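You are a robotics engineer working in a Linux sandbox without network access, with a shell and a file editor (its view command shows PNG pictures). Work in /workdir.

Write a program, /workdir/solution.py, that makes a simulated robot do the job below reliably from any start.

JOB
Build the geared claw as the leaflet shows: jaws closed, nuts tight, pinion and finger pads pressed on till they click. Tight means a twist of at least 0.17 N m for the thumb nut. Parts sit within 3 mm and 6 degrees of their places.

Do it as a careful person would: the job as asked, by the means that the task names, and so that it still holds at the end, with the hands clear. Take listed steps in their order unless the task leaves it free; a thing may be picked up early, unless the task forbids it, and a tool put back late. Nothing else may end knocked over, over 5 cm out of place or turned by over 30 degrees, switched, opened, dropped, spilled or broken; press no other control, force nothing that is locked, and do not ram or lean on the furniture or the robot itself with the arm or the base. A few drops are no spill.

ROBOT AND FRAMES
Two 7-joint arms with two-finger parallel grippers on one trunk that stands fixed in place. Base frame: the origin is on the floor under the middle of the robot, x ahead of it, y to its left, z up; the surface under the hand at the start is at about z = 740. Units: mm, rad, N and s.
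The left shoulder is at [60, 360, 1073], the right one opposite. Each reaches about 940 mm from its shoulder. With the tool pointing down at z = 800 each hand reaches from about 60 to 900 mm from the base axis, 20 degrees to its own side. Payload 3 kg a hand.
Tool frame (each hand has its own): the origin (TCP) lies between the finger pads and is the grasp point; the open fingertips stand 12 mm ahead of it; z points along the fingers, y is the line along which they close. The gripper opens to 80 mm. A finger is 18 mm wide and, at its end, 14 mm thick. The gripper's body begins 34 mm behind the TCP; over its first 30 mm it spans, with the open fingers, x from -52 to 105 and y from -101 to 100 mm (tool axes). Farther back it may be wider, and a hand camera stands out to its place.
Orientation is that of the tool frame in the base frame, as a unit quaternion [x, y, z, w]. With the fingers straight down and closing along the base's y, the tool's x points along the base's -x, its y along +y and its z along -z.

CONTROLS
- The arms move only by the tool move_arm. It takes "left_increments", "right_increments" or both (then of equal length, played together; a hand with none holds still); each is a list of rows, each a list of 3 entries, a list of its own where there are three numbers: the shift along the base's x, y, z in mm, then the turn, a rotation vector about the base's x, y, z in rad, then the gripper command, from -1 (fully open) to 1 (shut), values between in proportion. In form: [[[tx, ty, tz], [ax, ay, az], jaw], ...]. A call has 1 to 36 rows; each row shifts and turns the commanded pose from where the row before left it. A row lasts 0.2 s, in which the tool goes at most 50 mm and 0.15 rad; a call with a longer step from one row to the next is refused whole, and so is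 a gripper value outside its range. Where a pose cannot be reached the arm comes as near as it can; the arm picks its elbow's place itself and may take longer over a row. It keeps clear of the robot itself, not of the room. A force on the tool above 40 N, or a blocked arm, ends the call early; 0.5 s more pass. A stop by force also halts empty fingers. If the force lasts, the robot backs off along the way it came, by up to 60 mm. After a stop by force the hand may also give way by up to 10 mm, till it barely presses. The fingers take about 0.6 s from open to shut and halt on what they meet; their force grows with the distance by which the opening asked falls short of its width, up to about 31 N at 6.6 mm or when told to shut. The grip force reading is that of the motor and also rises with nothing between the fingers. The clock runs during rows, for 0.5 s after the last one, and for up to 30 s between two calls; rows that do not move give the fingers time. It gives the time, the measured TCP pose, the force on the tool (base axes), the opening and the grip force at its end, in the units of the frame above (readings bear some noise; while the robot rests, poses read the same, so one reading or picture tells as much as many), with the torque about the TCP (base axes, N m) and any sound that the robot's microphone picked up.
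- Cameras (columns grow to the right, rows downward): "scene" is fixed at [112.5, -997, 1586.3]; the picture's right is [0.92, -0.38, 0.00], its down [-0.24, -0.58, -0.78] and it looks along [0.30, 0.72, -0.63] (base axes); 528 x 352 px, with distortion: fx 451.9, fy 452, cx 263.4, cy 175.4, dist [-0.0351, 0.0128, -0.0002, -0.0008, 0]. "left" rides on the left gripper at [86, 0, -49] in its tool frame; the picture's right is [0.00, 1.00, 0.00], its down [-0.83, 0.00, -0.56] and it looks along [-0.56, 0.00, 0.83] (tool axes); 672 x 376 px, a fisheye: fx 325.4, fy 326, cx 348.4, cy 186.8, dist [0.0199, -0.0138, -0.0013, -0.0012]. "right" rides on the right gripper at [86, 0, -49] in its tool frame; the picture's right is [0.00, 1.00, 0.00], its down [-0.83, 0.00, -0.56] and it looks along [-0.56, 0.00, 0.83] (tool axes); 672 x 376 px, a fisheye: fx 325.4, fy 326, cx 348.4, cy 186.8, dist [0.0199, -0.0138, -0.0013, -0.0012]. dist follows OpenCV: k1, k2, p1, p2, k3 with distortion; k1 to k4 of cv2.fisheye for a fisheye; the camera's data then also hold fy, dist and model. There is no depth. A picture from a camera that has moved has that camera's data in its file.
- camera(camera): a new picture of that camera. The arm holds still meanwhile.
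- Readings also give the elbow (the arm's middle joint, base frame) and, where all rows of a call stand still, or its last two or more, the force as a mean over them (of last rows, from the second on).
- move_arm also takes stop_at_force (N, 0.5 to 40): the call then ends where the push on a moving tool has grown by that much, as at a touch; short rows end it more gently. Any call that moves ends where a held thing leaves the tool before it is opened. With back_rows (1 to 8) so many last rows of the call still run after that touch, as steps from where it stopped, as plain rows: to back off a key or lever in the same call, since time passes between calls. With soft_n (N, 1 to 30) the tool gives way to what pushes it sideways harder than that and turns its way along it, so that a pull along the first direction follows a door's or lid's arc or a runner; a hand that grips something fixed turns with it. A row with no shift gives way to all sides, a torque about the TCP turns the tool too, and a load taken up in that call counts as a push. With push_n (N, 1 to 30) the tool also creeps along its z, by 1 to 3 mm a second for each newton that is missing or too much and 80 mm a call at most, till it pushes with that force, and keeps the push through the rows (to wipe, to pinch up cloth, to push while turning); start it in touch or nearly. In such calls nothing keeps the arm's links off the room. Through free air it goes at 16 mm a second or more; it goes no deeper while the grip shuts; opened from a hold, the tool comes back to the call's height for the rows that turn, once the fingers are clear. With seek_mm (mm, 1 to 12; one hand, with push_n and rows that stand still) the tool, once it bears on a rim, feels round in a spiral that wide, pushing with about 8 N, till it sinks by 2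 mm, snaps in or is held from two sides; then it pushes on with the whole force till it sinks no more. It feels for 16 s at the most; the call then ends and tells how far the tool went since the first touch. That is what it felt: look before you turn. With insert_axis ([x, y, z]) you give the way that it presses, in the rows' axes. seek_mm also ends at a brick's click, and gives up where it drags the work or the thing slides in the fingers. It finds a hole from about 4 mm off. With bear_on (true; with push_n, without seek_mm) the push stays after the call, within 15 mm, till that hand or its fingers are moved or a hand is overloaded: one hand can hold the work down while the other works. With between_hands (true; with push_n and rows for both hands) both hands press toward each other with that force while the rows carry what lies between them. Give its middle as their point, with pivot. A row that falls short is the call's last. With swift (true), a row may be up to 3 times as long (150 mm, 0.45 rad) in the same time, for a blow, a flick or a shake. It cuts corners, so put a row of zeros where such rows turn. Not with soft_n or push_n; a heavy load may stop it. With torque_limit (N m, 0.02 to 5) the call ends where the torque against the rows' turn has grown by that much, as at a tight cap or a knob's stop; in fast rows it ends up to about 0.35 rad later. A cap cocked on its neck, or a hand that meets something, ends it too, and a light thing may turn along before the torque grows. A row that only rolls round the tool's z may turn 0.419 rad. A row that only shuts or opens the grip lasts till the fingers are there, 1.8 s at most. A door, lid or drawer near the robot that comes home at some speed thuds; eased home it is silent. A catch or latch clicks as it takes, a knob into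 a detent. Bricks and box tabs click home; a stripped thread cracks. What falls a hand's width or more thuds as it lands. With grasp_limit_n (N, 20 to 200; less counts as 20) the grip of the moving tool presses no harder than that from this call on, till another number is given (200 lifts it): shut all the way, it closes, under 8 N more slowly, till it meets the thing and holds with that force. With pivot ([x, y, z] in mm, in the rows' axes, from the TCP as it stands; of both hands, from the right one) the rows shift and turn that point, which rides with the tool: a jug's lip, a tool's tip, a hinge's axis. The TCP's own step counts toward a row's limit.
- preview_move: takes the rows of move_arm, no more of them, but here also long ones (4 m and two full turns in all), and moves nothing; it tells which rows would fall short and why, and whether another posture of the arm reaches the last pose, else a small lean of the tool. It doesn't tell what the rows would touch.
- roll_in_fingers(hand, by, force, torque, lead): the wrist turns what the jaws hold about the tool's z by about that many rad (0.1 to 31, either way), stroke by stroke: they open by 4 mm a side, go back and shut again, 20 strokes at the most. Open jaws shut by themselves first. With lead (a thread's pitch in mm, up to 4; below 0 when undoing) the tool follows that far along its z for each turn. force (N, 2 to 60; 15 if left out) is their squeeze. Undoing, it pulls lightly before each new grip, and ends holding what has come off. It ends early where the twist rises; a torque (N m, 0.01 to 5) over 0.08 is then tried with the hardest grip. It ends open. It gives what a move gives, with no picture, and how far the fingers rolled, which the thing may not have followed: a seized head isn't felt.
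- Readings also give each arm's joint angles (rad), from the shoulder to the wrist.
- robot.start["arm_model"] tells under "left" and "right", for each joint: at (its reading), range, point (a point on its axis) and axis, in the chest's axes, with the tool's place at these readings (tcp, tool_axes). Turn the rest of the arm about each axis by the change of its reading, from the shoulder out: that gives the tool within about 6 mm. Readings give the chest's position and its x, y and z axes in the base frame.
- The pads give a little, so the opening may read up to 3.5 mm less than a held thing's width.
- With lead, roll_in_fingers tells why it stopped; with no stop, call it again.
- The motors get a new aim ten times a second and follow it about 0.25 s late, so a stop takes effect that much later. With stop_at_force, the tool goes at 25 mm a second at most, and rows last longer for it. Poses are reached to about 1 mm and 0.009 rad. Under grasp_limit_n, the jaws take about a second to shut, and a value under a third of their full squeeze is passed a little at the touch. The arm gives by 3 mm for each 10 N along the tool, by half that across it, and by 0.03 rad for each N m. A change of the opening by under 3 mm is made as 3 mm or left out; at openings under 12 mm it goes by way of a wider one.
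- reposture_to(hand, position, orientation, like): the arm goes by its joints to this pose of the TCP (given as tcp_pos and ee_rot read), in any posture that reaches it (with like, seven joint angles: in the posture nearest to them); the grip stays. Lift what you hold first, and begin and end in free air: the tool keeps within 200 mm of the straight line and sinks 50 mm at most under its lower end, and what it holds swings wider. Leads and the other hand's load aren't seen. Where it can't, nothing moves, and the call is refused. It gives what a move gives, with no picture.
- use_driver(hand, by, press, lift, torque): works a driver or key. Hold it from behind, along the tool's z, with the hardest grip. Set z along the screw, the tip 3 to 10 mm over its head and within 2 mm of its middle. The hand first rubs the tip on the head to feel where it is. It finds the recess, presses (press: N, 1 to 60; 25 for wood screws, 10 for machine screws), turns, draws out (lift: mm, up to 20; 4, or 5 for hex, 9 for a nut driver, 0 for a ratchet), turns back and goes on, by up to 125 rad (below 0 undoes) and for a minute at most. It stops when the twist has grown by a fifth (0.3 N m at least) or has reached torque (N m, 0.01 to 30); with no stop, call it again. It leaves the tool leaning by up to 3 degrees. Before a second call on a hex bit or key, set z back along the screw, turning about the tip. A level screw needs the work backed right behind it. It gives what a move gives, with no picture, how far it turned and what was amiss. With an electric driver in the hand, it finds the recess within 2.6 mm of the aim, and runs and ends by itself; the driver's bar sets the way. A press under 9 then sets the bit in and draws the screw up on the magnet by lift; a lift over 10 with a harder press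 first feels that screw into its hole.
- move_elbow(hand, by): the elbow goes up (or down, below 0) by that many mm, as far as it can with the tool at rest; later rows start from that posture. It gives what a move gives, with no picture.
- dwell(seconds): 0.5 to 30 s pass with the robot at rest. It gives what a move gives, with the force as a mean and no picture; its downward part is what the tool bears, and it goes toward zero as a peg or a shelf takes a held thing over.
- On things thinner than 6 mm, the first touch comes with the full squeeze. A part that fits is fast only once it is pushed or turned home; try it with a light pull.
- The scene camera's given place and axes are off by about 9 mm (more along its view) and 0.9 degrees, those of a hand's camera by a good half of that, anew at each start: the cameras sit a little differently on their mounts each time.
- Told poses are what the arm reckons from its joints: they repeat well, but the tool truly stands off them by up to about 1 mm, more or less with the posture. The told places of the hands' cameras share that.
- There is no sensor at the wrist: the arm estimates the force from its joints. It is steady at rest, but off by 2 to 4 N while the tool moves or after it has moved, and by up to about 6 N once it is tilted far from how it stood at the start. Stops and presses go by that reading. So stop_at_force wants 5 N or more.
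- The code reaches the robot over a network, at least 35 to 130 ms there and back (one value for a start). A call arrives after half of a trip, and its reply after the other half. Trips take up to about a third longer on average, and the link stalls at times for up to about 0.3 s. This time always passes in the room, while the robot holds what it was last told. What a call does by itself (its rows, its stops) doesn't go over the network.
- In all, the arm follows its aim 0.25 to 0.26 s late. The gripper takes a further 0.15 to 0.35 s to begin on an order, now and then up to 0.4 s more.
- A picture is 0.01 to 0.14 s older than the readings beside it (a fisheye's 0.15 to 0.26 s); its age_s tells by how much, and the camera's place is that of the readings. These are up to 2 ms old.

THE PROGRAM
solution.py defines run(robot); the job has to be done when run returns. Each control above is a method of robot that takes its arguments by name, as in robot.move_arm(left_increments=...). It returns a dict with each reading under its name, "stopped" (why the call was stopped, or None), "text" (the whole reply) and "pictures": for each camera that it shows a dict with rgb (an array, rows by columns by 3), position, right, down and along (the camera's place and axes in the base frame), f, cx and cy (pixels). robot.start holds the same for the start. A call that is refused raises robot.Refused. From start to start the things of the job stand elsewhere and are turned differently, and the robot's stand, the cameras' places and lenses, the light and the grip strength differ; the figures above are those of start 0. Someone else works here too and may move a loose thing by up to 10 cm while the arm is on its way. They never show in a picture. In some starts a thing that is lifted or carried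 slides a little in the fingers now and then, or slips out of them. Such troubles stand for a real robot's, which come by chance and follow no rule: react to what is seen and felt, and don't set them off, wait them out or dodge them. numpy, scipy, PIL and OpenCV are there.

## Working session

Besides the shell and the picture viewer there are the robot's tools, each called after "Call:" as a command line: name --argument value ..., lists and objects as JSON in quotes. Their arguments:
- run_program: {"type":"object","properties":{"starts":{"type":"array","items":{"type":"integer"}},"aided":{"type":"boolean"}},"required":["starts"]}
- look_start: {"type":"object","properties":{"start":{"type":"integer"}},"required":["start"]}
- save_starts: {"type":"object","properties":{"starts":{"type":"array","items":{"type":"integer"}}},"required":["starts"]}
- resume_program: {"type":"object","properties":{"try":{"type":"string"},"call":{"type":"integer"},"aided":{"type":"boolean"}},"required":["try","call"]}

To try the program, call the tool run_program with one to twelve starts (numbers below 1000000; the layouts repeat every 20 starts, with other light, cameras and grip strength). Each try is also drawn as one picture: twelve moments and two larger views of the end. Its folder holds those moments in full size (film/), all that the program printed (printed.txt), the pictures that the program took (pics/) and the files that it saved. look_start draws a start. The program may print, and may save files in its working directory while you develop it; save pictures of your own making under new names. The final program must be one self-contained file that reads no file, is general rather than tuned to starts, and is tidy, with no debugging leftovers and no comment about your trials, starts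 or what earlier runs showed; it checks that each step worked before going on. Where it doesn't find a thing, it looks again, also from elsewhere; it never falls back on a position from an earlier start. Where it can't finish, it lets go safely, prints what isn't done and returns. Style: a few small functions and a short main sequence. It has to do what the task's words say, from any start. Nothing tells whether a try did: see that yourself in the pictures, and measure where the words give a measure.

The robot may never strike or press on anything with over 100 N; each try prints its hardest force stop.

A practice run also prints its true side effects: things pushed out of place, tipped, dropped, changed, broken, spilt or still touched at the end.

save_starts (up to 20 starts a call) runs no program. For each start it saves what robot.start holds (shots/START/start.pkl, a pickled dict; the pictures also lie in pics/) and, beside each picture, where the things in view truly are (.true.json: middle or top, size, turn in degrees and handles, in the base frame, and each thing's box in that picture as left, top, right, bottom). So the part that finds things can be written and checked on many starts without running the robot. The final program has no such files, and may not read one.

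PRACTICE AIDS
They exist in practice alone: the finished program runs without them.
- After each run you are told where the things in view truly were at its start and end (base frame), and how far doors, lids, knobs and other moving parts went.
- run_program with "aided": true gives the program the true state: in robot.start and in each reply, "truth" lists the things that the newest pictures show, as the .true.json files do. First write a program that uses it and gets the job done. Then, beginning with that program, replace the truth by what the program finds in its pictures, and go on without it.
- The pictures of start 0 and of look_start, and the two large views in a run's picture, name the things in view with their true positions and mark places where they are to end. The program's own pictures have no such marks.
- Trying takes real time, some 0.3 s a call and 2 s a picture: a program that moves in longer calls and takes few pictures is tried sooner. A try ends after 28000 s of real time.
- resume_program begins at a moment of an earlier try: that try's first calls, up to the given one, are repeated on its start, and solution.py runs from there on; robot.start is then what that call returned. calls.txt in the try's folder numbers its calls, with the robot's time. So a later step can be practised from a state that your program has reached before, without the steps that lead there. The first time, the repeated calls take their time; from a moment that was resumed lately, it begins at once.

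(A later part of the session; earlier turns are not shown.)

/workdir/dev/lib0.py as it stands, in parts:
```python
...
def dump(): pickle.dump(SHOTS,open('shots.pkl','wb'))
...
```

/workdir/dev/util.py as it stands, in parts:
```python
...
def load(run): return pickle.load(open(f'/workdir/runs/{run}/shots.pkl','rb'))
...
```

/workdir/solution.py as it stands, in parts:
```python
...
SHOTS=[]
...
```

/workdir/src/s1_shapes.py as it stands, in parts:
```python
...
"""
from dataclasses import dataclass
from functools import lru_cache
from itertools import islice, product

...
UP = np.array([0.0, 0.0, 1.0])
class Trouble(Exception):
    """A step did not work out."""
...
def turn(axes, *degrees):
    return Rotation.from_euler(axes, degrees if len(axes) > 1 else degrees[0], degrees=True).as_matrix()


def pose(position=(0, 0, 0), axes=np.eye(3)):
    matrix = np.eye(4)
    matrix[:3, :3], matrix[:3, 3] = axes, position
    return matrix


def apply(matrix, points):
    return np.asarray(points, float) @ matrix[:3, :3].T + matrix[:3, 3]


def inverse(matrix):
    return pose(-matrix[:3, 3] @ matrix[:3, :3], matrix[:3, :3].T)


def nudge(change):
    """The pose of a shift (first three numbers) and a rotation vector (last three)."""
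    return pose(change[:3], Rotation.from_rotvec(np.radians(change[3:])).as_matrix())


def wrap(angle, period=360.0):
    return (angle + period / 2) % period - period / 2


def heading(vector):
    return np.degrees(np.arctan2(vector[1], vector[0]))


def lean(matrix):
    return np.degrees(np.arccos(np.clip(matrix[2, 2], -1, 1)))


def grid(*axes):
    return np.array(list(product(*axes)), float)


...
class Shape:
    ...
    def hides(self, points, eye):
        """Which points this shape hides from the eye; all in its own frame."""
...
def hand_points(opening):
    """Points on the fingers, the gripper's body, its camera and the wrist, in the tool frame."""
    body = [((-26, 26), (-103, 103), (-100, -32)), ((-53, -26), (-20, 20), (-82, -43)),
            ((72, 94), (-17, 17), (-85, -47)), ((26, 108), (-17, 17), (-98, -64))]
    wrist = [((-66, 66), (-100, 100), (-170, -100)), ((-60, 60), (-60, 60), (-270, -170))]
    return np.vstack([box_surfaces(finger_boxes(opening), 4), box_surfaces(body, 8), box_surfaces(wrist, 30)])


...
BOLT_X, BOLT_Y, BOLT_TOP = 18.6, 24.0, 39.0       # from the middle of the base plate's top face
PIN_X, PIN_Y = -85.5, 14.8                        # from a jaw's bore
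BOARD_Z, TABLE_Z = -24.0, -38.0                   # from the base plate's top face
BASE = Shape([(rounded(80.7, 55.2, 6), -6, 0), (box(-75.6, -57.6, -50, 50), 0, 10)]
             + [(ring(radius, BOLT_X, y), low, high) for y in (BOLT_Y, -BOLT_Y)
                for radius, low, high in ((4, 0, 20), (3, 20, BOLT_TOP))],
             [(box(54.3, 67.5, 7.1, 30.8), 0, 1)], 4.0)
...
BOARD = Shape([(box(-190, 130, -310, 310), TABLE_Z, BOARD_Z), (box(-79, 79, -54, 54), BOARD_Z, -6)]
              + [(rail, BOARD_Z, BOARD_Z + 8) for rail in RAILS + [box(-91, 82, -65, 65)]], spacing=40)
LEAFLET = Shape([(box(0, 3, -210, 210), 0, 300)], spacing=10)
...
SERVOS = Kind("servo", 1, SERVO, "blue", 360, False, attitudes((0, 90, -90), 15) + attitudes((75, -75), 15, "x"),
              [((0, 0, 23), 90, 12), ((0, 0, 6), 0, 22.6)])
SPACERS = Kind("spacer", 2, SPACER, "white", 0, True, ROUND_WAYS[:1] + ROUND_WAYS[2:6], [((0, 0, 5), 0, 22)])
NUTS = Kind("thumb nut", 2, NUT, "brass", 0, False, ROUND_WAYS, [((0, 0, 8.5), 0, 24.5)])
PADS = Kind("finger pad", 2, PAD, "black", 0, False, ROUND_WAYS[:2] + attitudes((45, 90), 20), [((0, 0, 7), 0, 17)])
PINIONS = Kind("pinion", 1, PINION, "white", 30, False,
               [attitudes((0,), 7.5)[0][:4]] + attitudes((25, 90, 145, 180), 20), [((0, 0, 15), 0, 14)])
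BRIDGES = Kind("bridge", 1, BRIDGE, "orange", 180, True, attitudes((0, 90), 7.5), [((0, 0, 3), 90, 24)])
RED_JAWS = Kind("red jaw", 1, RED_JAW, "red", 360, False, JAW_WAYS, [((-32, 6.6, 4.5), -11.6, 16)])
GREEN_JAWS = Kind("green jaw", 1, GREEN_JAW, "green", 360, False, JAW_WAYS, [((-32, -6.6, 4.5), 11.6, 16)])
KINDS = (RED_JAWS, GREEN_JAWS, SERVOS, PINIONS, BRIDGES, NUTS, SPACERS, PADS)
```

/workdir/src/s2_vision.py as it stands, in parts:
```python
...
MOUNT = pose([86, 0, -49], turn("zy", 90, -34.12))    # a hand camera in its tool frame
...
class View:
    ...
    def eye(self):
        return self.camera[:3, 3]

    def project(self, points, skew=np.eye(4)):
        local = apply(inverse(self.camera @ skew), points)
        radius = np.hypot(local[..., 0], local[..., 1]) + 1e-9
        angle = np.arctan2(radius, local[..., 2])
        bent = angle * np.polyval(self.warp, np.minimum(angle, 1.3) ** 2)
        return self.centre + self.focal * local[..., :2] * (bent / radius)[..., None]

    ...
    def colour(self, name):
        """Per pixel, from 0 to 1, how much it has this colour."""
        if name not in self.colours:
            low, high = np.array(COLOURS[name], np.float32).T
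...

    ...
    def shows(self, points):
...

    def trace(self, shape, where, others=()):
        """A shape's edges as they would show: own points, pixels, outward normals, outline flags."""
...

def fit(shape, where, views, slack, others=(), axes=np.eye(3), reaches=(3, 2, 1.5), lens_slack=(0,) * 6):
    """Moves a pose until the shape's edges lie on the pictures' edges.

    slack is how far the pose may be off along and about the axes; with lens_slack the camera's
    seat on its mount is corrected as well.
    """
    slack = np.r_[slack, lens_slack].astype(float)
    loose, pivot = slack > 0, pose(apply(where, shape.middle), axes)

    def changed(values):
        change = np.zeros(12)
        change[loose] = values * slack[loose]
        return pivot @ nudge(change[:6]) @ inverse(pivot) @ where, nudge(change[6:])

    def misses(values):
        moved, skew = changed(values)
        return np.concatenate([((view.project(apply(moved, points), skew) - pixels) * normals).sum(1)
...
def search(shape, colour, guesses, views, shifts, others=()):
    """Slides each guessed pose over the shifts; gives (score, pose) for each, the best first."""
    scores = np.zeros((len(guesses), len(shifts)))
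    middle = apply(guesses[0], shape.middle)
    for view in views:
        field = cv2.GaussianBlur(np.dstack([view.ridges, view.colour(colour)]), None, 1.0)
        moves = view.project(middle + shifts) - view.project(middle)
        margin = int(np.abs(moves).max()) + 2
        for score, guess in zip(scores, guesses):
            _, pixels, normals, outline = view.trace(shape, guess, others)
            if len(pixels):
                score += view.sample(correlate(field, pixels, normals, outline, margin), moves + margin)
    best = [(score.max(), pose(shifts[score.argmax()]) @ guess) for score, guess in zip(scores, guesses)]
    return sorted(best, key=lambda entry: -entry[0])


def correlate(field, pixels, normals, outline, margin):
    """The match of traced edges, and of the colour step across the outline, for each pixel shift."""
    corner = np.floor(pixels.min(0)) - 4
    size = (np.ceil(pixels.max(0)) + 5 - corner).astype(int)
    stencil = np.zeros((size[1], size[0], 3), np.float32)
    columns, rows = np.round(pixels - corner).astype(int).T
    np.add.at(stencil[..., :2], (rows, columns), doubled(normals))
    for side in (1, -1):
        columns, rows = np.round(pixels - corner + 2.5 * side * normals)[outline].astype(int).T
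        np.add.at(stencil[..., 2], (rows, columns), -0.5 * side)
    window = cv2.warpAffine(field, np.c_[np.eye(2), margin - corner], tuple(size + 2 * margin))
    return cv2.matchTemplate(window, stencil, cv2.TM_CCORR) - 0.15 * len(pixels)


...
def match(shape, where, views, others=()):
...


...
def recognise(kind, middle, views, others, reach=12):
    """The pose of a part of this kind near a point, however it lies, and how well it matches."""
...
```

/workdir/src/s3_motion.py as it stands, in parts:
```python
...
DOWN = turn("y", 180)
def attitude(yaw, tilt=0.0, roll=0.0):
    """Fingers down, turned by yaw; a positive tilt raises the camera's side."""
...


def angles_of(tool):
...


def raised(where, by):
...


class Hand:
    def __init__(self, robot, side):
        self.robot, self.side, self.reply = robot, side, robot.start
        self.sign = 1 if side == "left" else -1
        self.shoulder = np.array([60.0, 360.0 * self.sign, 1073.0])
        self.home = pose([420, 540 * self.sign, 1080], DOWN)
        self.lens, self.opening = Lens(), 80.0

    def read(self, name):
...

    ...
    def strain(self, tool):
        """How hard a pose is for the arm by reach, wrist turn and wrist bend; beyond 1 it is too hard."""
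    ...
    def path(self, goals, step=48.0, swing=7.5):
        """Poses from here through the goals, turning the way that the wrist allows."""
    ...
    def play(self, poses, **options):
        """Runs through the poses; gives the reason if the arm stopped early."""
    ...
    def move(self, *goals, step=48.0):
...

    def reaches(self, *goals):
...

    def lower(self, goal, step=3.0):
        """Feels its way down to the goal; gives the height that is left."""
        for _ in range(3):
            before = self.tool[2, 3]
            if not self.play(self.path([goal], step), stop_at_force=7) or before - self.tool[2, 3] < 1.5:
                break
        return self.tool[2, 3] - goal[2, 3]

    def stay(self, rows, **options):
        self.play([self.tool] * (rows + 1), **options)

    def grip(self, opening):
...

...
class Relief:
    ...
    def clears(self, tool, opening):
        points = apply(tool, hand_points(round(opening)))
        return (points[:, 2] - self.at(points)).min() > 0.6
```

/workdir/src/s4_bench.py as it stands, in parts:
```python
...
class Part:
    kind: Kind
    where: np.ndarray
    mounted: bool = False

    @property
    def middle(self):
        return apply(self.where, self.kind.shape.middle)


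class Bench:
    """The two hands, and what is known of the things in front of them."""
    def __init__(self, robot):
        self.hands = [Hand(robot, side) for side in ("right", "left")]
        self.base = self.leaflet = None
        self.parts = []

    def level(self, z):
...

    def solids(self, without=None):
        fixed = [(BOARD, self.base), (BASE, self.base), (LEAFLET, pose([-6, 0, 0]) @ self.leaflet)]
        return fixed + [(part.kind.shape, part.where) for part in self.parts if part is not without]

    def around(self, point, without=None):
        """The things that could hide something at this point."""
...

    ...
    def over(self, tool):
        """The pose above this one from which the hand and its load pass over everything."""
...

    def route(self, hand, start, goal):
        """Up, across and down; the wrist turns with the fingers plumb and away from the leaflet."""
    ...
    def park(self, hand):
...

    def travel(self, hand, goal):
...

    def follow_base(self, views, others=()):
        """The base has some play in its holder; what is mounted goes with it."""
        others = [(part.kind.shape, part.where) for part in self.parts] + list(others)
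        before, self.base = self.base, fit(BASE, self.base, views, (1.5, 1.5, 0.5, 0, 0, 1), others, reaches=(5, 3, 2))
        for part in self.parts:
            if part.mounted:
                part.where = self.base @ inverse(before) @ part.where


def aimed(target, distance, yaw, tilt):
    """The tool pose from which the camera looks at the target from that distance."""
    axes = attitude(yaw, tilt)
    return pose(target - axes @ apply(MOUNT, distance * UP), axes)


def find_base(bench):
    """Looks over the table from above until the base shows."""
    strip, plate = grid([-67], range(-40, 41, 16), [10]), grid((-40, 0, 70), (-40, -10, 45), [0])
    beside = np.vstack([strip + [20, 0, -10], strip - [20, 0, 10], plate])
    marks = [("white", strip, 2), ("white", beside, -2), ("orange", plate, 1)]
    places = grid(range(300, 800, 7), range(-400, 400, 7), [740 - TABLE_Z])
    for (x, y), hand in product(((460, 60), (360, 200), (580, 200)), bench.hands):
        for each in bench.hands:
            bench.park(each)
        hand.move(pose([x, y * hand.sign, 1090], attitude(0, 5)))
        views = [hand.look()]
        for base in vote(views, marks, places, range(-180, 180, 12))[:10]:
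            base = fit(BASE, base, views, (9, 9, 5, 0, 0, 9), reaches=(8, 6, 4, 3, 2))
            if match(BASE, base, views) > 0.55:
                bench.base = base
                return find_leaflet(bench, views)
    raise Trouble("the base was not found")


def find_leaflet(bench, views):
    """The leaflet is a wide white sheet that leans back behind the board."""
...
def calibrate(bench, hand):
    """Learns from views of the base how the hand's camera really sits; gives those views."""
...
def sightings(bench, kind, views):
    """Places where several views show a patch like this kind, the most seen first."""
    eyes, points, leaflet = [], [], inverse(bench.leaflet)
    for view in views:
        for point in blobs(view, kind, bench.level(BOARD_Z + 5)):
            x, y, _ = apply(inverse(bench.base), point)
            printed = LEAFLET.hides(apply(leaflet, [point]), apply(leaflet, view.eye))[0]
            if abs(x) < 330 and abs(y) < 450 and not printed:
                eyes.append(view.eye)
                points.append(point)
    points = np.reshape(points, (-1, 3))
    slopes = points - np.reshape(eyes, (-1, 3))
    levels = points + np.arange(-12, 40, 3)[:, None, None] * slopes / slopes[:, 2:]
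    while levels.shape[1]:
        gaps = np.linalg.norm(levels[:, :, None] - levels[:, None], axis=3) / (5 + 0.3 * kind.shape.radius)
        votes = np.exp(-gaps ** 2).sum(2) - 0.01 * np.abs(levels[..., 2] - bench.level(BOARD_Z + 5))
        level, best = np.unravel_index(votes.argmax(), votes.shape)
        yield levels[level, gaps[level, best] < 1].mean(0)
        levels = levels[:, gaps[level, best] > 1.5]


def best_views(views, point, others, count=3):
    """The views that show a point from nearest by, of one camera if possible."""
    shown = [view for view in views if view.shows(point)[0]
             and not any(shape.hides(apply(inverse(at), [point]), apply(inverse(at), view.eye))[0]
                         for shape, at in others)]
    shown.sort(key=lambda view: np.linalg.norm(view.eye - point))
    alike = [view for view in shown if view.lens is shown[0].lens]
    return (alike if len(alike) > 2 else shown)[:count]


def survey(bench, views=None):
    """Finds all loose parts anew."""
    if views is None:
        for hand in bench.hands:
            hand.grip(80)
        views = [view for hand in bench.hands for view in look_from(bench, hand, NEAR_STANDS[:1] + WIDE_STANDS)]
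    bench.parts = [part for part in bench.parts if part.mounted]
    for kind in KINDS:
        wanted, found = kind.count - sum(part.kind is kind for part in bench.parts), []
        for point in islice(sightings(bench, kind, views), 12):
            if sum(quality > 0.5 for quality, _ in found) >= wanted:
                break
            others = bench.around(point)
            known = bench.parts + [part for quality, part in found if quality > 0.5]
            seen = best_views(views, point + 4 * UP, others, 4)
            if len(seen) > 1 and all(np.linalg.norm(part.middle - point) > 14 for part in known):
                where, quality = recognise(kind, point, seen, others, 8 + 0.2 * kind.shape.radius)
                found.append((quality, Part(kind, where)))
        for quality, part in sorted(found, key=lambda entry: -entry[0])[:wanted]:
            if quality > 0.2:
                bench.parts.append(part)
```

```bash
cd /workdir/src; python3 - <<'E'
s=open('s2_vision.py').read()
s=s.replace("others=(), axes=np.eye(3), reaches=(3, 2, 1.5), lens_slack=(0,) * 6):","others=(), pivot=None, reaches=(3, 2, 1.5), lens_slack=(0,) * 6):")
s=s.replace("""    slack is how far the pose may be off along and about the axes; with lens_slack the camera's
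    seat on its mount is corrected as well.""","""    slack is how far the pose may be off along and about the pivot's axes; with lens_slack the
    camera's seat on its mount is corrected as well.""")
s=s.replace("    loose, pivot = slack > 0, pose(apply(where, shape.middle), axes)\n","    loose, pivot = slack > 0, pose(apply(where, shape.middle)) if pivot is None else pivot\n")
s=s.replace('''        field = cv2.GaussianBlur(np.dstack([view.ridges, view.colour(colour)]), None, 1.0)
        moves = view.project(middle + shifts) - view.project(middle)
''','''        zoom = min(1.0, np.linalg.norm(view.eye - middle) / view.focal[0])
        field = cv2.GaussianBlur(np.dstack([view.ridges, view.colour(colour)]), None, 0.8 / zoom)
        field = cv2.warpAffine(field / zoom ** 0.5, zoom * np.eye(2, 3), field.shape[1::-1])
        moves = zoom * (view.project(middle + shifts) - view.project(middle))
''').replace("correlate(field, pixels, normals, outline, margin), moves","correlate(field, zoom * pixels, normals, outline, margin), moves").replace("2.5 * side * normals","2 * side * normals")
open('s2_vision.py','w').write(s)
s=open('s3_motion.py').read()
a=s.index("    def lower("); b=s.index("    def stay(")
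s=s[:a]+'''    def lower(self, goal, step=3.0):
        """Feels its way straight down to the goal; gives the height that is left."""
        for _ in range(3):
            height = self.tool[2, 3] - goal[2, 3]
            stopped = self.play(self.path([raised(goal, max(height - 2, 0)), goal], step), stop_at_force=7)
            left = self.tool[2, 3] - goal[2, 3]
            if not stopped or min(left, height - left) < 1.5:
                break
        return left

'''+s[b:]
s=s.replace('''        return (points[:, 2] - self.at(points)).min() > 0.6''','''        return (points[:, 2] - self.at(points)).min() > 0.9''')
open('s3_motion.py','w').write(s)
s=open('s4_bench.py').read()
s=s.replace("self.base = self.leaflet = None\n        self.parts = []","self.board = self.base = self.leaflet = None\n        self.parts, self.mounted = [], {}")
s=s.replace("    where: np.ndarray\n    mounted: bool = False\n","    where: np.ndarray\n")
s=s.replace("(BOARD, self.base), (BASE","(BOARD, self.board), (BASE").replace("bench.base = base","bench.board = bench.base = base")
a=s.index("    def follow_base"); b=s.index("def aimed")
s=s[:a]+'''    def loose(self, kind):
        return [part for part in self.parts if part.kind is kind and part not in self.mounted.values()]


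'''+s[b:]
s=s.replace("bench.parts = [part for part in bench.parts if part.mounted]","bench.parts = list(bench.mounted.values())")
s+='''

def viewpoints(bench, hand, point):
    """Tool poses that show a point from nearby, each from a direction far from those before it."""
    relief, others, options = bench.relief(8), bench.around(point)[:2], []
    height = bench.over(pose(point))[2, 3] - MOUNT[2, 3] - point[2]
    for yaw, slant in product(range(0, 360, 15), (12, 27, 42)):
        way = turn("z", yaw) @ [-np.tan(np.radians(slant)), 0, 1]
        tool = pose(point + height * way - attitude(yaw) @ MOUNT[:3, 3], attitude(yaw))
        if hand.strain(tool) < 0.98 and relief.clears(tool, 80) and not hidden(point, point + height * way, others):
            options.append((tool, way / np.linalg.norm(way)))
    apart = np.array([way[2] for _, way in options])
    for _ in options:
        tool, taken = options[np.argmax(apart - [0.25 * hand.strain(tool) for tool, _ in options])]
        apart = np.minimum(apart, [np.linalg.norm(way - taken) for _, way in options])
        yield tool


def examine(bench, part):
    """Looks at a loose part from close by until its pose is sure; gives the views."""
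    for hand in sorted(bench.hands, key=lambda hand: abs(np.linalg.norm(part.middle - hand.shoulder) - 560)):
        views = []
        for tool in islice(viewpoints(bench, hand, part.middle), 4):
            hand.opening = 80.0
            bench.travel(hand, tool)
            views.append(hand.look())
            if len(views) > 1:
                where, quality = recognise(part.kind, part.middle, views, bench.around(part.middle, part))
                if quality > (0.5 if lean(where) < 1 else 0.35 if len(views) == 4 else 1):
                    part.where = where
                    return views
        if len(views) > 1:
            break
    raise Trouble(f"the {part.kind.name} is not where it was")
'''
s=s.replace('''def best_views(views, point, others, count=3):''','''def hidden(point, eye, others):
    return any(shape.hides(apply(inverse(at), [point]), apply(inverse(at), eye))[0] for shape, at in others)


def best_views(views, point, others, count=4):''')
s=s.replace('''view.shows(point)[0]
             and not any(shape.hides(apply(inverse(at), [point]), apply(inverse(at), view.eye))[0]
                         for shape, at in others)]''','''view.shows(point)[0] and not hidden(point, view.eye, others)]''').replace("point + 4 * UP, others, 4)","point + 4 * UP, others)")
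s=s.replace('''    eyes, points, leaflet = [], [], inverse(bench.leaflet)''','''    eyes, points = [], []''').replace('''            printed = LEAFLET.hides(apply(leaflet, [point]), apply(leaflet, view.eye))[0]
            if abs(x) < 330 and abs(y) < 450 and not printed:''','''            if abs(x) < 330 and abs(y) < 450 and not hidden(point, view.eye, [(LEAFLET, bench.leaflet)]):''')
open('s4_bench.py','w').write(s)
E
cat > s5_plan.py <<'E'


# ---------------------------------------------------------------- planning

PLAY = 9.0    # how much wider than a part the fingers open


@dataclass
class Plan:
    hand: Hand
    hold: np.ndarray       # the tool's pose in the part's frame
    width: float
    target: np.ndarray     # the pose that the part is carried to
    seats: bool            # whether that is its seat, or a place on the board to grip it anew


def holds(part, tilts, offsets):
    """Ways to grip a part from above with the pads level: (hold, width, tilt to its axis, offset)."""
    spins = range(0, 360, 180 if part.kind.period else 15)
    for (point, yaw, width), spin, tilt in product(part.kind.grips, spins, tilts):
        axes = attitude(yaw + spin, tilt)
        _, closing, pointing = part.where[2, :3] @ axes
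        if abs(closing) < 0.12 and pointing < -0.55:
            for x, z in offsets:
                yield pose(point - axes @ [x, 0, z], axes), width, tilt, (x, z)


def effort(bench, hand, tool):
    return max(hand.strain(tool), hand.strain(bench.over(tool)))


def verified(bench, part, plan):
    """Asks the robot whether its arm can follow the whole plan."""
    pick, place = part.where @ plan.hold, plan.target @ plan.hold
    return plan.hand.reaches(*bench.route(plan.hand, plan.hand.tool, pick), *bench.route(plan.hand, pick, place))


def seating_plans(bench, part, seat, jitter):
    """Plans that take an upright part straight to its seat, with the most room first."""
    spins = [pose(axes=turn("z", spin)) for spin in np.arange(0, 360, part.kind.period or 30)]
    at_seat = bench.relief(1, part)
    for margin in (6, 4, 2):
        relief, ranked = bench.relief(margin, part), []
        for hold, width, _, (_, depth) in holds(part, [0], grid([0], np.arange(7, 10.6, 0.5))):
            if not relief.clears(part.where @ hold, width + PLAY):
                continue
            for hand, spin in product(bench.hands, spins):
                efforts = [effort(bench, hand, where @ hold) for where in (part.where, seat @ spin)]
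                if max(efforts) < 1 and (part.kind is not SERVOS or width < 20):
                    cost = max(efforts) + 0.3 * sum(efforts) + depth / 2 + jitter()
                    ranked.append((cost, Plan(hand, hold, width, seat @ spin, True)))
        for _, plan in sorted(ranked, key=lambda entry: entry[0]):
            if at_seat.clears(plan.target @ plan.hold, plan.width + PLAY):
                yield plan


def free_spots(bench, part):
    """Roomy places on the board that both arms reach with ease, the best first."""
    relief = bench.relief(0, part)
    taken = relief.heights > bench.level(BOARD_Z) + 3
    relief.heights = cv2.distanceTransform(np.uint8(~taken), cv2.DIST_L2, 3)
    spots = apply(bench.board, grid(range(-160, 101, 20), range(-280, 281, 20), [BOARD_Z]))
    room = relief.at(spots) - part.kind.shape.radius
    reach = np.array([max(abs(np.linalg.norm(spot - hand.shoulder) - 600) for hand in bench.hands) for spot in spots])
    costs = reach / 200 - np.minimum(room, 60) / 40
    while (room > 10).any():
        best = spots[np.where(room > 10, costs, np.inf).argmin()]
        room[np.linalg.norm(spots - best, axis=1) < 35] = 0
        yield best


def resting(shape, spot, axes):
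    """The pose in which a shape with this attitude touches down on a spot."""
    lowest = (np.vstack(shape.corners) @ axes[2]).min()
    return pose(spot - (axes @ shape.middle) * [1, 1, 0] - lowest * UP, axes)


def set_downs(bench, hand, part, hold, width, tilt, spots, relief):
    """Poses on the board in which the hand, at this tilt, can leave a part that it holds so."""
    for spot in spots:
        targets = [resting(part.kind.shape, spot, attitude(yaw, tilt) @ hold[:3, :3].T) for yaw in range(0, 360, 20)]
        for target in sorted(targets, key=lambda target: effort(bench, hand, target @ hold)):
            if effort(bench, hand, target @ hold) < 0.95 and relief.clears(raised(target @ hold, 1), width + PLAY):
                yield target


def righting_plans(bench, part, jitter):
    """Plans that leave a part on a free spot: upright, or on its edge on the way there."""
    leans = [(0, 0), (6, 0.3), (12, 0.7)] + [(90, 2), (96, 2.4)] * int(lean(part.where) > 115)
    ways = holds(part, range(-180, 180, 5), grid((0, 3, -3, 6, -6), (4, 6, 8, 10)))
    ranked, spots = [], list(islice(free_spots(bench, part), 8))
    for (hold, width, tilt, (x, z)), (left, penalty), side in product(ways, leans, (1, -1)):
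        first, last = angles_of(part.where @ hold)[1], wrap(tilt + side * left)
        if -38 < min(first, last) and max(first, last) < 58:
            cost = penalty + (first ** 2 + last ** 2) / 3000 + abs(x) / 10 + (z - 5) ** 2 / 30 + jitter()
            ranked.append((cost, hold, width, last))
    ranked.sort(key=lambda entry: entry[0])
    reliefs = [bench.relief(margin, part) for margin in (2, 5)]
    for _, hold, width, last in ranked:
        pick = part.where @ hold
        hand = min(bench.hands, key=lambda hand: effort(bench, hand, pick))
        if effort(bench, hand, pick) < 1 and reliefs[0].clears(pick, width + PLAY):
            flat = resting(part.kind.shape, np.zeros(3), attitude(0, last) @ hold[:3, :3].T) @ hold
            if apply(flat, hand_points(round(width + PLAY)))[:, 2].min() > 0:
                for target in islice(set_downs(bench, hand, part, hold, width, last, spots, reliefs[1]), 2):
                    yield Plan(hand, hold, width, target, False)


def make_plan(bench, part, seat, failures):
    """The best plan that the arm can follow; after failures others get their chance."""
    dice = np.random.default_rng(failures)

    def jitter():
        return 0.2 * min(failures, 3) * dice.random()

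    direct = seating_plans(bench, part, seat, jitter) if lean(part.where) < 15 else ()
    for plan in chain(islice(direct, 12), islice(righting_plans(bench, part, jitter), 40)):
        if verified(bench, part, plan):
            return plan
    raise Trouble(f"there is no way to grip the {part.kind.name}")
E
sed -i 's/^from itertools import islice, product/from itertools import chain, islice, product/' s1_shapes.py
cat > s6_job.py <<'E'


# ---------------------------------------------------------------- handling

def pick_up(bench, part, plan, views):
    """Grips and lifts a part; gives its pose in the tool frame."""
    hand, shape = plan.hand, part.kind.shape
    hand.opening = plan.width + PLAY
    bench.travel(hand, raised(part.where @ plan.hold, 32))
    view, others = hand.look(), bench.around(part.middle, part)
    alike = [earlier for earlier in views[:1] if earlier.lens is hand.lens]
    part.where = fit(shape, part.where, [view] + alike, (1.5, 1.5, 0.4, 0, 0, 2 * bool(part.kind.period)), others)
    if match(shape, part.where, [view], others) < 0.2:
        raise Trouble(f"the {part.kind.name} has moved")
    goal = part.where @ plan.hold
    if hand.lower(goal, 4.0) > 2.5:
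        raise Trouble(f"the fingers met something beside the {part.kind.name}")
    x, _, z = apply(inverse(hand.tool), goal[:3, 3])
    hand.grip(0)
    if not -4 < hand.width - plan.width < 2:
        raise Trouble(f"the grip on the {part.kind.name} is not right")
    hand.load = part, pose([x, 0, z]) @ inverse(plan.hold)
    hand.move(bench.over(hand.tool), step=20)


def check_load(bench, hand, view):
    """Sees how the part lies in the fingers, where it may have slid."""
    part, held = hand.load
    shape, expected = part.kind.shape, view.tool @ held
    ways = [view.tool @ nudge([x, 0, z, 0, tilt, 0]) @ held
            for x, z, tilt in grid((0, -2, 2), (0, 2, -2, 4), (0, -6, 6, -14, 14))]
    start = max(ways, key=lambda way: match(shape, way, [view]))
    slid = fit(shape, start, [view], (2, 0.3, 2, 0.5, 5, 0.5), pivot=view.tool)
    steady = fit(shape, expected, [view], (0.7, 0.2, 0.3, 0, 0.5, 0.3), pivot=view.tool)
    where = slid if match(shape, slid, [view]) > match(shape, steady, [view]) + 0.08 else steady
    part.where, hand.load = where, (part, inverse(view.tool) @ where)
    if match(shape, where, [view]) < 0.2:
        raise Trouble(f"the {part.kind.name} does not lie in the fingers as it should")


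def let_go(bench, hand):
    if hand.load:
        hand.load[0].where = hand.tool @ hand.load[1]
    hand.load = None
    if hand.opening < hand.width - 0.5:
        hand.grip(min(80, hand.width + PLAY + 1))
    hand.move(bench.over(hand.tool), step=20)


def set_down(bench, hand, target):
    bench.travel(hand, raised(target @ inverse(hand.load[1]), 15))
    hand.lower(target @ inverse(hand.load[1]))
    let_go(bench, hand)


def recover(bench):
    """Frees both hands: what one still holds is set down on the board."""
    for hand in bench.hands:
        if hand.load and hand.width > 5:
            part, hold = hand.load[0], inverse(hand.load[1])
            hand.play(hand.path([bench.over(hand.tool)], 10))
            tilt = np.clip(angles_of(hold)[1], -30, 45) if hold[2, 2] < 0 else 0
            spots, relief = islice(free_spots(bench, part), 8), bench.relief(4, part)
            for target in islice(set_downs(bench, hand, part, hold, hand.width, tilt, spots, relief), 3):
                with suppress(Trouble):
                    set_down(bench, hand, target)
                    break
        with suppress(Trouble):
            let_go(bench, hand)


# ---------------------------------------------------------------- the job

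def slide_on(bench, hand, goal):
    """Lowers the held part onto its seat, feeling round for the hole where it catches."""
    left = hand.lower(raised(goal, -1)) - 1
    for _ in range(3):
        if left < 1.5:
            return
        hand.stay(3, push_n=12, seek_mm=4)
        left = hand.tool[2, 3] - goal[2, 3]
    if left >= 1.5:
        raise Trouble(f"it stays {left:.0f} mm above its seat")


def press_on(bench, hand, goal):
    """Presses a push fit home until it clicks."""
    hand.lower(goal)
    for options in ({}, {"seek_mm": 3}, {}):
        hand.stay(3 if options else 10, push_n=28, **options)
        if "snap" in hand.reply["text"] or "click" in hand.reply["text"]:
            return
    raise Trouble("it did not click")


def screw_on(bench, hand, goal):
    """Starts a nut on its thread and turns it until it is tight."""
    slide_on(bench, hand, raised(goal, 7))
    part, held = hand.load
    part.where, hand.load = goal @ held, None
    hand.opening = hand.width + PLAY
    for _ in range(6):
        hand.reply = hand.robot.roll_in_fingers(hand=hand.side, by=31, lead=1, torque=0.3, force=15)
        if "torque asked for" in hand.reply["text"]:
            return
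    raise Trouble("it does not get tight")


@dataclass
class Step:
    name: str
    kind: Kind
    place: tuple           # on the base, or on the carrier
    entry: float           # how far above its seat it is still clear of everything
    fasten: object
    carrier: str = ""
    gearing: float = 0.0   # how far it turns for each degree of the red jaw


STEPS = (
    Step("servo", SERVOS, (60.9, 18.95, -16), 16, slide_on),
    Step("left spacer", SPACERS, (BOLT_X, BOLT_Y, 0), 39, slide_on),
    Step("right spacer", SPACERS, (BOLT_X, -BOLT_Y, 0), 39, slide_on),
    Step("red jaw", RED_JAWS, (BOLT_X, BOLT_Y, 10), 29, slide_on),
    Step("green jaw", GREEN_JAWS, (BOLT_X, -BOLT_Y, 10), 29, slide_on, gearing=-1),
    Step("bridge", BRIDGES, (BOLT_X, 0, 20), 19, slide_on),
    Step("left thumb nut", NUTS, (BOLT_X, BOLT_Y, 26), 13, screw_on),
    Step("right thumb nut", NUTS, (BOLT_X, -BOLT_Y, 26), 13, screw_on),
    Step("pinion", PINIONS, (0, 5.3, 26), 10, press_on, "servo", gearing=-4 / 3),
    Step("red finger pad", PADS, (PIN_X, -PIN_Y, 9.5), 9, press_on, "red jaw"),
    Step("green finger pad", PADS, (PIN_X, PIN_Y, 9.5), 9, press_on, "green jaw"),
)


def swing_of(bench, name):
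    """By how much a mounted part is turned against the base."""
    return heading((inverse(bench.base) @ bench.mounted[name].where)[:, 0])


def seat_of(bench, step):
    carrier = bench.mounted[step.carrier].where if step.carrier else bench.base
    yaw = heading(bench.base[:, 0]) + (step.gearing and step.gearing * swing_of(bench, "red jaw"))
    return pose(apply(carrier, step.place), turn("z", yaw))


def follow_claw(bench, views):
    """Updates the base, which has play in its holder, and the servo and jaws, which have play on it."""
    before, middle = bench.base, bench.base[:3, 3]
    bench.base = fit(BASE, before, views, (1.5, 1.5, 0.5, 0, 0, 1), bench.around(middle)[2:], reaches=(5, 3, 2))
    for part in bench.mounted.values():
        part.where = bench.base @ inverse(before) @ part.where
    for name in {"servo", "red jaw", "green jaw"} & set(bench.mounted):
        part = bench.mounted[name]
        shape, others = part.kind.shape, bench.around(part.middle, part)
        if name != "servo":
            ways = [part.where @ pose(axes=turn("z", yaw)) for yaw in sorted(np.arange(-24, 25, 1.5), key=abs)]
            part.where = max(ways, key=lambda way: match(shape, way, views, others))
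        part.where = fit(shape, part.where, views, (0.2, 0.2, 0, 0, 0, 1.5), others, part.where)
    for step in STEPS:
        if step.carrier and step.name in bench.mounted:
            bench.mounted[step.name].where = seat_of(bench, step)


def put_on(bench, step, plan):
    """Carries the held part over its seat, aims by what the camera sees there, and fastens it."""
    hand = plan.hand
    spin = inverse(seat_of(bench, step)) @ plan.target
    bench.travel(hand, raised(plan.target @ inverse(hand.load[1]), step.entry + 12))
    view = hand.look()
    check_load(bench, hand, view)
    follow_claw(bench, [view])
    goal = seat_of(bench, step) @ spin @ inverse(hand.load[1])
    if lean(goal) < 175 or (step.fasten is not slide_on and np.hypot(*hand.load[1][:2, 3]) > 2):
        raise Trouble("it has slid too far in the fingers")
    hand.move(raised(goal, step.entry + 4), step=4)
    step.fasten(bench, hand, goal)
    let_go(bench, hand)


def misfit(bench, step, part, views):
    """How far a part is from its seat, in mm, with every two degrees of lean or turn counting as one."""
    seat, shape, others = seat_of(bench, step), part.kind.shape, bench.around(part.middle, part)
    found = []
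    for lift in np.arange(0, step.entry + 2, 2):
        where = fit(shape, raised(seat, lift), views, (1, 1, 1, 2, 2, 3 * bool(part.kind.period)), others)
        found.append((match(shape, where, views, others) - 0.003 * lift, where))
    quality, where = max(found, key=lambda entry: entry[0])
    off = inverse(seat) @ where
    return max(np.linalg.norm(off[:3, 3]), lean(off) / 2, abs(heading(off[:, 0])) / 2) if quality > 0.25 else np.inf


def look_at_claw(bench, hand, point):
    views = []
    for tool in islice(viewpoints(bench, hand, point), 2):
        hand.opening = 80.0
        bench.travel(hand, tool)
        views.append(hand.look())
    follow_claw(bench, views)
    return views


def attempt(bench, step, failures):
    """Takes a part to its seat, by way of the board if it has to be gripped anew; tells if it sits."""
    seat = seat_of(bench, step)
    if not bench.loose(step.kind):
        raise Trouble("the part was not found")
    part = min(bench.loose(step.kind), key=lambda part: np.linalg.norm(part.middle - seat[:3, 3]))
    for _ in range(5):
        views = examine(bench, part)
        plan = make_plan(bench, part, seat, failures)
        pick_up(bench, part, plan, views)
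        if plan.seats:
            break
        set_down(bench, plan.hand, plan.target)
    else:
        raise Trouble("the part does not come upright")
    put_on(bench, step, plan)
    views = look_at_claw(bench, plan.hand, part.middle + 8 * UP)
    if misfit(bench, step, part, views) > 2.2:
        raise Trouble("it does not sit right")
    part.where, bench.mounted[step.name] = seat_of(bench, step), part


def mount(bench, step):
    for failures in range(6):
        try:
            return attempt(bench, step, failures)
        except Trouble as trouble:
            print(f"{step.name}: {trouble}")
            recover(bench)
            with suppress(Trouble):
                survey(bench)
    raise Trouble(f"the {step.name} could not be fitted")


def close_jaws(bench):
    """Draws the finger pads together if the jaws have swung open."""
    tips = bench.base @ pose([BOLT_X + PIN_X, 0, 34], DOWN)
    hand = min(bench.hands, key=lambda hand: effort(bench, hand, tips))
    for _ in range(3):
        look_at_claw(bench, hand, tips[:3, 3])
        swing = max(abs(swing_of(bench, name)) for name in ("red jaw", "green jaw"))
        if swing < 0.8:
            return
        tips = bench.base @ pose([BOLT_X + PIN_X, 0, 34], DOWN)
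        hand.opening = min(80, 46 + 3.2 * swing)
        bench.travel(hand, raised(tips, 20))
        if hand.lower(tips) < 3:
            hand.grip(34.5)
            hand.grip(50)
        hand.move(bench.over(tips), step=20)
    raise Trouble("the jaws do not close")


def run(robot):
    bench = Bench(robot)
    try:
        find_base(bench)
        views = [view for hand in bench.hands for view in calibrate(bench, hand)]
        find_leaflet(bench, views)
        survey(bench, views)
        for step in STEPS:
            mount(bench, step)
        close_jaws(bench)
        print("The claw is built.")
    except (Trouble, robot.Refused) as trouble:
        missing = [step.name for step in STEPS if step.name not in bench.mounted]
        print(f"Not finished: {trouble}. Not fitted: {', '.join(missing) or 'nothing'}.")
        if bench.base is not None:
            recover(bench)
    for hand in bench.hands:
        bench.park(hand)
E
sed -i 's/^from dataclasses import/from contextlib import suppress\nfrom dataclasses import/' s1_shapes.py
sed -i 's/self.lens, self.opening = Lens(), 80.0/self.lens, self.opening = Lens(), 80.0\n        self.load = None    # the part in the fingers and its pose in the tool frame/' s3_motion.py
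cat > ../dev/trace.py <<'E'


# ======== development tracing ========
import pickle, time, os, traceback
np.set_printoptions(precision=2, suppress=True, linewidth=200)
LOG = open("trace.txt", "w"); SHOTS = []; STATE = {}
def log(*a): print(f"[{STATE.get('clock',0):.0f}]", *a, file=LOG, flush=True)
def fp(T): return f"({T[0,3]:.1f},{T[1,3]:.1f},{T[2,3]:.1f}|y{heading(T[:,0]):.1f},l{lean(T):.1f})"
def ft(T): return f"({T[0,3]:.1f},{T[1,3]:.1f},{T[2,3]:.1f}|{angles_of(T).round(0)})"
class Spy:
    def __init__(s, r): s.r = r; s.start = r.start; s.Refused = r.Refused; s.n = 0
    def __getattr__(s, name):
        def call(**k):
            s.n += 1; out = getattr(s.r, name)(**k)
            if 'clock' in out: STATE['clock'] = out['clock']
            if out.get('truth'): STATE['truth'] = out['truth']
            extra = ' | '.join(x for x in out['text'].split('\n') if not x.startswith(('left_', 'right_', 'chest', 'clock')))
            side = k.get('hand') or ('left' if 'left_increments' in k else 'right')
            opts = {a: b for a, b in k.items() if 'increments' not in a and a not in ('position', 'orientation', 'like', 'hand')}
            if name == 'preview_move':
                if 'short' in extra: log('  preview', extra[:170])
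            elif name != 'camera' and (opts or extra or name != 'move_arm'):
                log(f'  #{s.n}', name, side[0], opts, out[side + '_tcp_pos'], 'F', out[side + '_ft_force'], 'w', out[side + '_grip_width'], extra[:260])
            return out
        return call
_look = Hand.look
def look(self):
    v = _look(self); SHOTS.append(dict(rgb=cv2.imencode('.png', v.rgb.astype(np.uint8))[1], tool=v.tool, opening=v.opening, focal=v.focal, centre=v.centre, warp=v.warp, side=self.side, skew=self.lens.skew, gain=self.lens.gain, truth=STATE.get('truth'), clock=STATE.get('clock'), tag=traceback.extract_stack()[-2].name, step=STATE.get('step'), load=self.load and (self.load[0].kind.name, self.load[1]), base=STATE['bench'].base, parts=[(p.kind.name, p.where) for p in STATE['bench'].parts])); return v
Hand.look = look
def traced(name, before=None, after=None):
    f = globals()[name]
    def g(*a, **k):
        t = time.process_time(); pre = before(*a) if before else None
        r = f(*a, **k)
        if after: log(name, after(r, pre, *a), f'cpu{time.process_time()-t:.0f}')
        return r
    globals()[name] = g
traced('find_base', lambda b: STATE.update(bench=b), lambda r, p, b: fp(b.base) + ' leaflet' + fp(b.leaflet))
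traced('calibrate', None, lambda r, p, b, h: f"{h.side} {len(r)} {fp(b.base)} {h.lens.skew[:3,3]} m{match(BASE,b.base,r):.2f}")
traced('survey', None, lambda r, p, b, *v: ' '.join(q.kind.name[:3] + fp(q.where) for q in b.parts if q not in b.mounted.values()) + ' leaflet' + fp(b.leaflet))
traced('attempt', lambda b, s, f: (STATE.update(step=s.name), log('=====', s.name, f, 'call', b.hands[0].robot.n)))
traced('examine', None, lambda r, p, b, q: f"{len(r)} views {fp(q.where)} q{match(q.kind.shape,q.where,r,b.around(q.middle,q)):.2f}")
traced('make_plan', None, lambda r, p, b, q, *a: f"{r.hand.side} seats={r.seats} pick{ft(q.where@r.hold)} e{effort(b,r.hand,q.where@r.hold):.2f} place{ft(r.target@r.hold)} e{effort(b,r.hand,r.target@r.hold):.2f} grip{apply(inverse(r.hold),q.kind.grips[0][0])} lean>{lean(r.target):.0f}")
traced('pick_up', lambda b, q, *a: q.where, lambda r, p, b, q, plan, v: f"refit {(q.where-p)[:3,3]} w{plan.hand.width} held{plan.hand.load[1][:3,3]}")
traced('check_load', lambda b, h, v: h.load[1], lambda r, p, b, h, v: f"d{(h.load[1]-p)[:3,3]} rot{np.degrees(Rotation.from_matrix(h.load[1][:3,:3]@p[:3,:3].T).as_rotvec())} m{match(h.load[0].kind.shape,h.load[0].where,[v]):.2f}")
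traced('follow_claw', None, lambda r, p, b, v: fp(b.base) + ''.join(f" {n[:3]}{fp(inverse(b.base)@b.mounted[n].where)}" for n in ('servo', 'red jaw', 'green jaw') if n in b.mounted))
for n in ('slide_on', 'press_on', 'screw_on'): traced(n, lambda b, h, g: log('  goal', ft(g), 'at', ft(h.tool)))
for s in STEPS: s.fasten = globals()[s.fasten.__name__]
traced('misfit', None, lambda r, *a: f"{r:.2f}")
_T = Trouble.__init__
def _init(self, *a): log('TROUBLE', *a); _T(self, *a)
Trouble.__init__ = _init
_run = run
def run(robot):
    try: _run(Spy(robot))
    except Exception: log(traceback.format_exc()); print(traceback.format_exc()[-400:])
    finally: log('cpu', time.process_time()); pickle.dump(SHOTS, open('shots.pkl', 'wb'))
E
cat > ../dev/build.sh <<'E'
#!/bin/bash
cd /workdir; cat src/s[0-9]*.py > solution.py; [ "$1" = final ] || cat dev/trace.py >> solution.py; python3 -c "
import ast; ast.parse(open('solution.py').read())"; wc -l solution.py
E
chmod +x ../dev/build.sh; ../dev/build.sh; cd ..; python3 -m pyflakes solution.py 2>/dev/null | head; timeout 500 python3 /tmp/a.py 31 23
```

```text
1363 solution.py
23 base [ 2.71  0.1  -3.45] 0.1 0.69 leaf [-29.22  -3.    -4.42] -0.8 1.5
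  leaf [-30.45  -1.95  -1.2 ] 0.0 27.0 6.7Traceback (most recent call last):
  File "/tmp/a.py", line 25, in <module>
    calls.clear(); survey(b,V); o=''
                   ~~~~~~^^^^^
  File "/workdir/src/s4_bench.py", line 191, in survey
    where, quality = recognise(kind, point, seen, others, 8 + 0.2 * kind.shape.radius)
                     ~~~~~~~~~^^^^^^^^^^^^^^^^^^^^^^^^^^^^^^^^^^^^^^^^^^^^^^^^^^^^^^^^
  File "/tmp/a.py", line 7, in recognise
    r=rec(kind,*a); calls.append((kind.name,r[1],apply(r[0],kind.shape.middle))); return r
  File "/workdir/src/s2_vision.py", line 257, in recognise
    for _, where in search(shape, kind.colour, guesses, views, shifts, others)[:2]:
                    ~~~~~~^^^^^^^^^^^^^^^^^^^^^^^^^^^^^^^^^^^^^^^^^^^^^^^^^^^^
  File "/workdir/src/s2_vision.py", line 202, in search
    score += view.sample(correlate(field, zoom * pixels, normals, outline, margin), moves + margin)
                         ~~~~~~~~~^^^^^^^^^^^^^^^^^^^^^^^^^^^^^^^^^^^^^^^^^^^^^^^^
  File "/workdir/src/s2_vision.py", line 218, in correlate
    return cv2.matchTemplate(window, stencil, cv2.TM_CCORR) - 0.15 * len(pixels)
           ~~~~~~~~~~~~~~~~~^^^^^^^^^^^^^^^^^^^^^^^^^^^^^^^
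cv2.error: OpenCV(4.12.0) /io/opencv/modules/imgproc/src/templmatch.cpp:1168: error: (-215:Assertion failed) (depth == CV_8U || depth == CV_32F) && type == _templ.type() && _img.dims() <= 2 in function 'matchTemplate'
```

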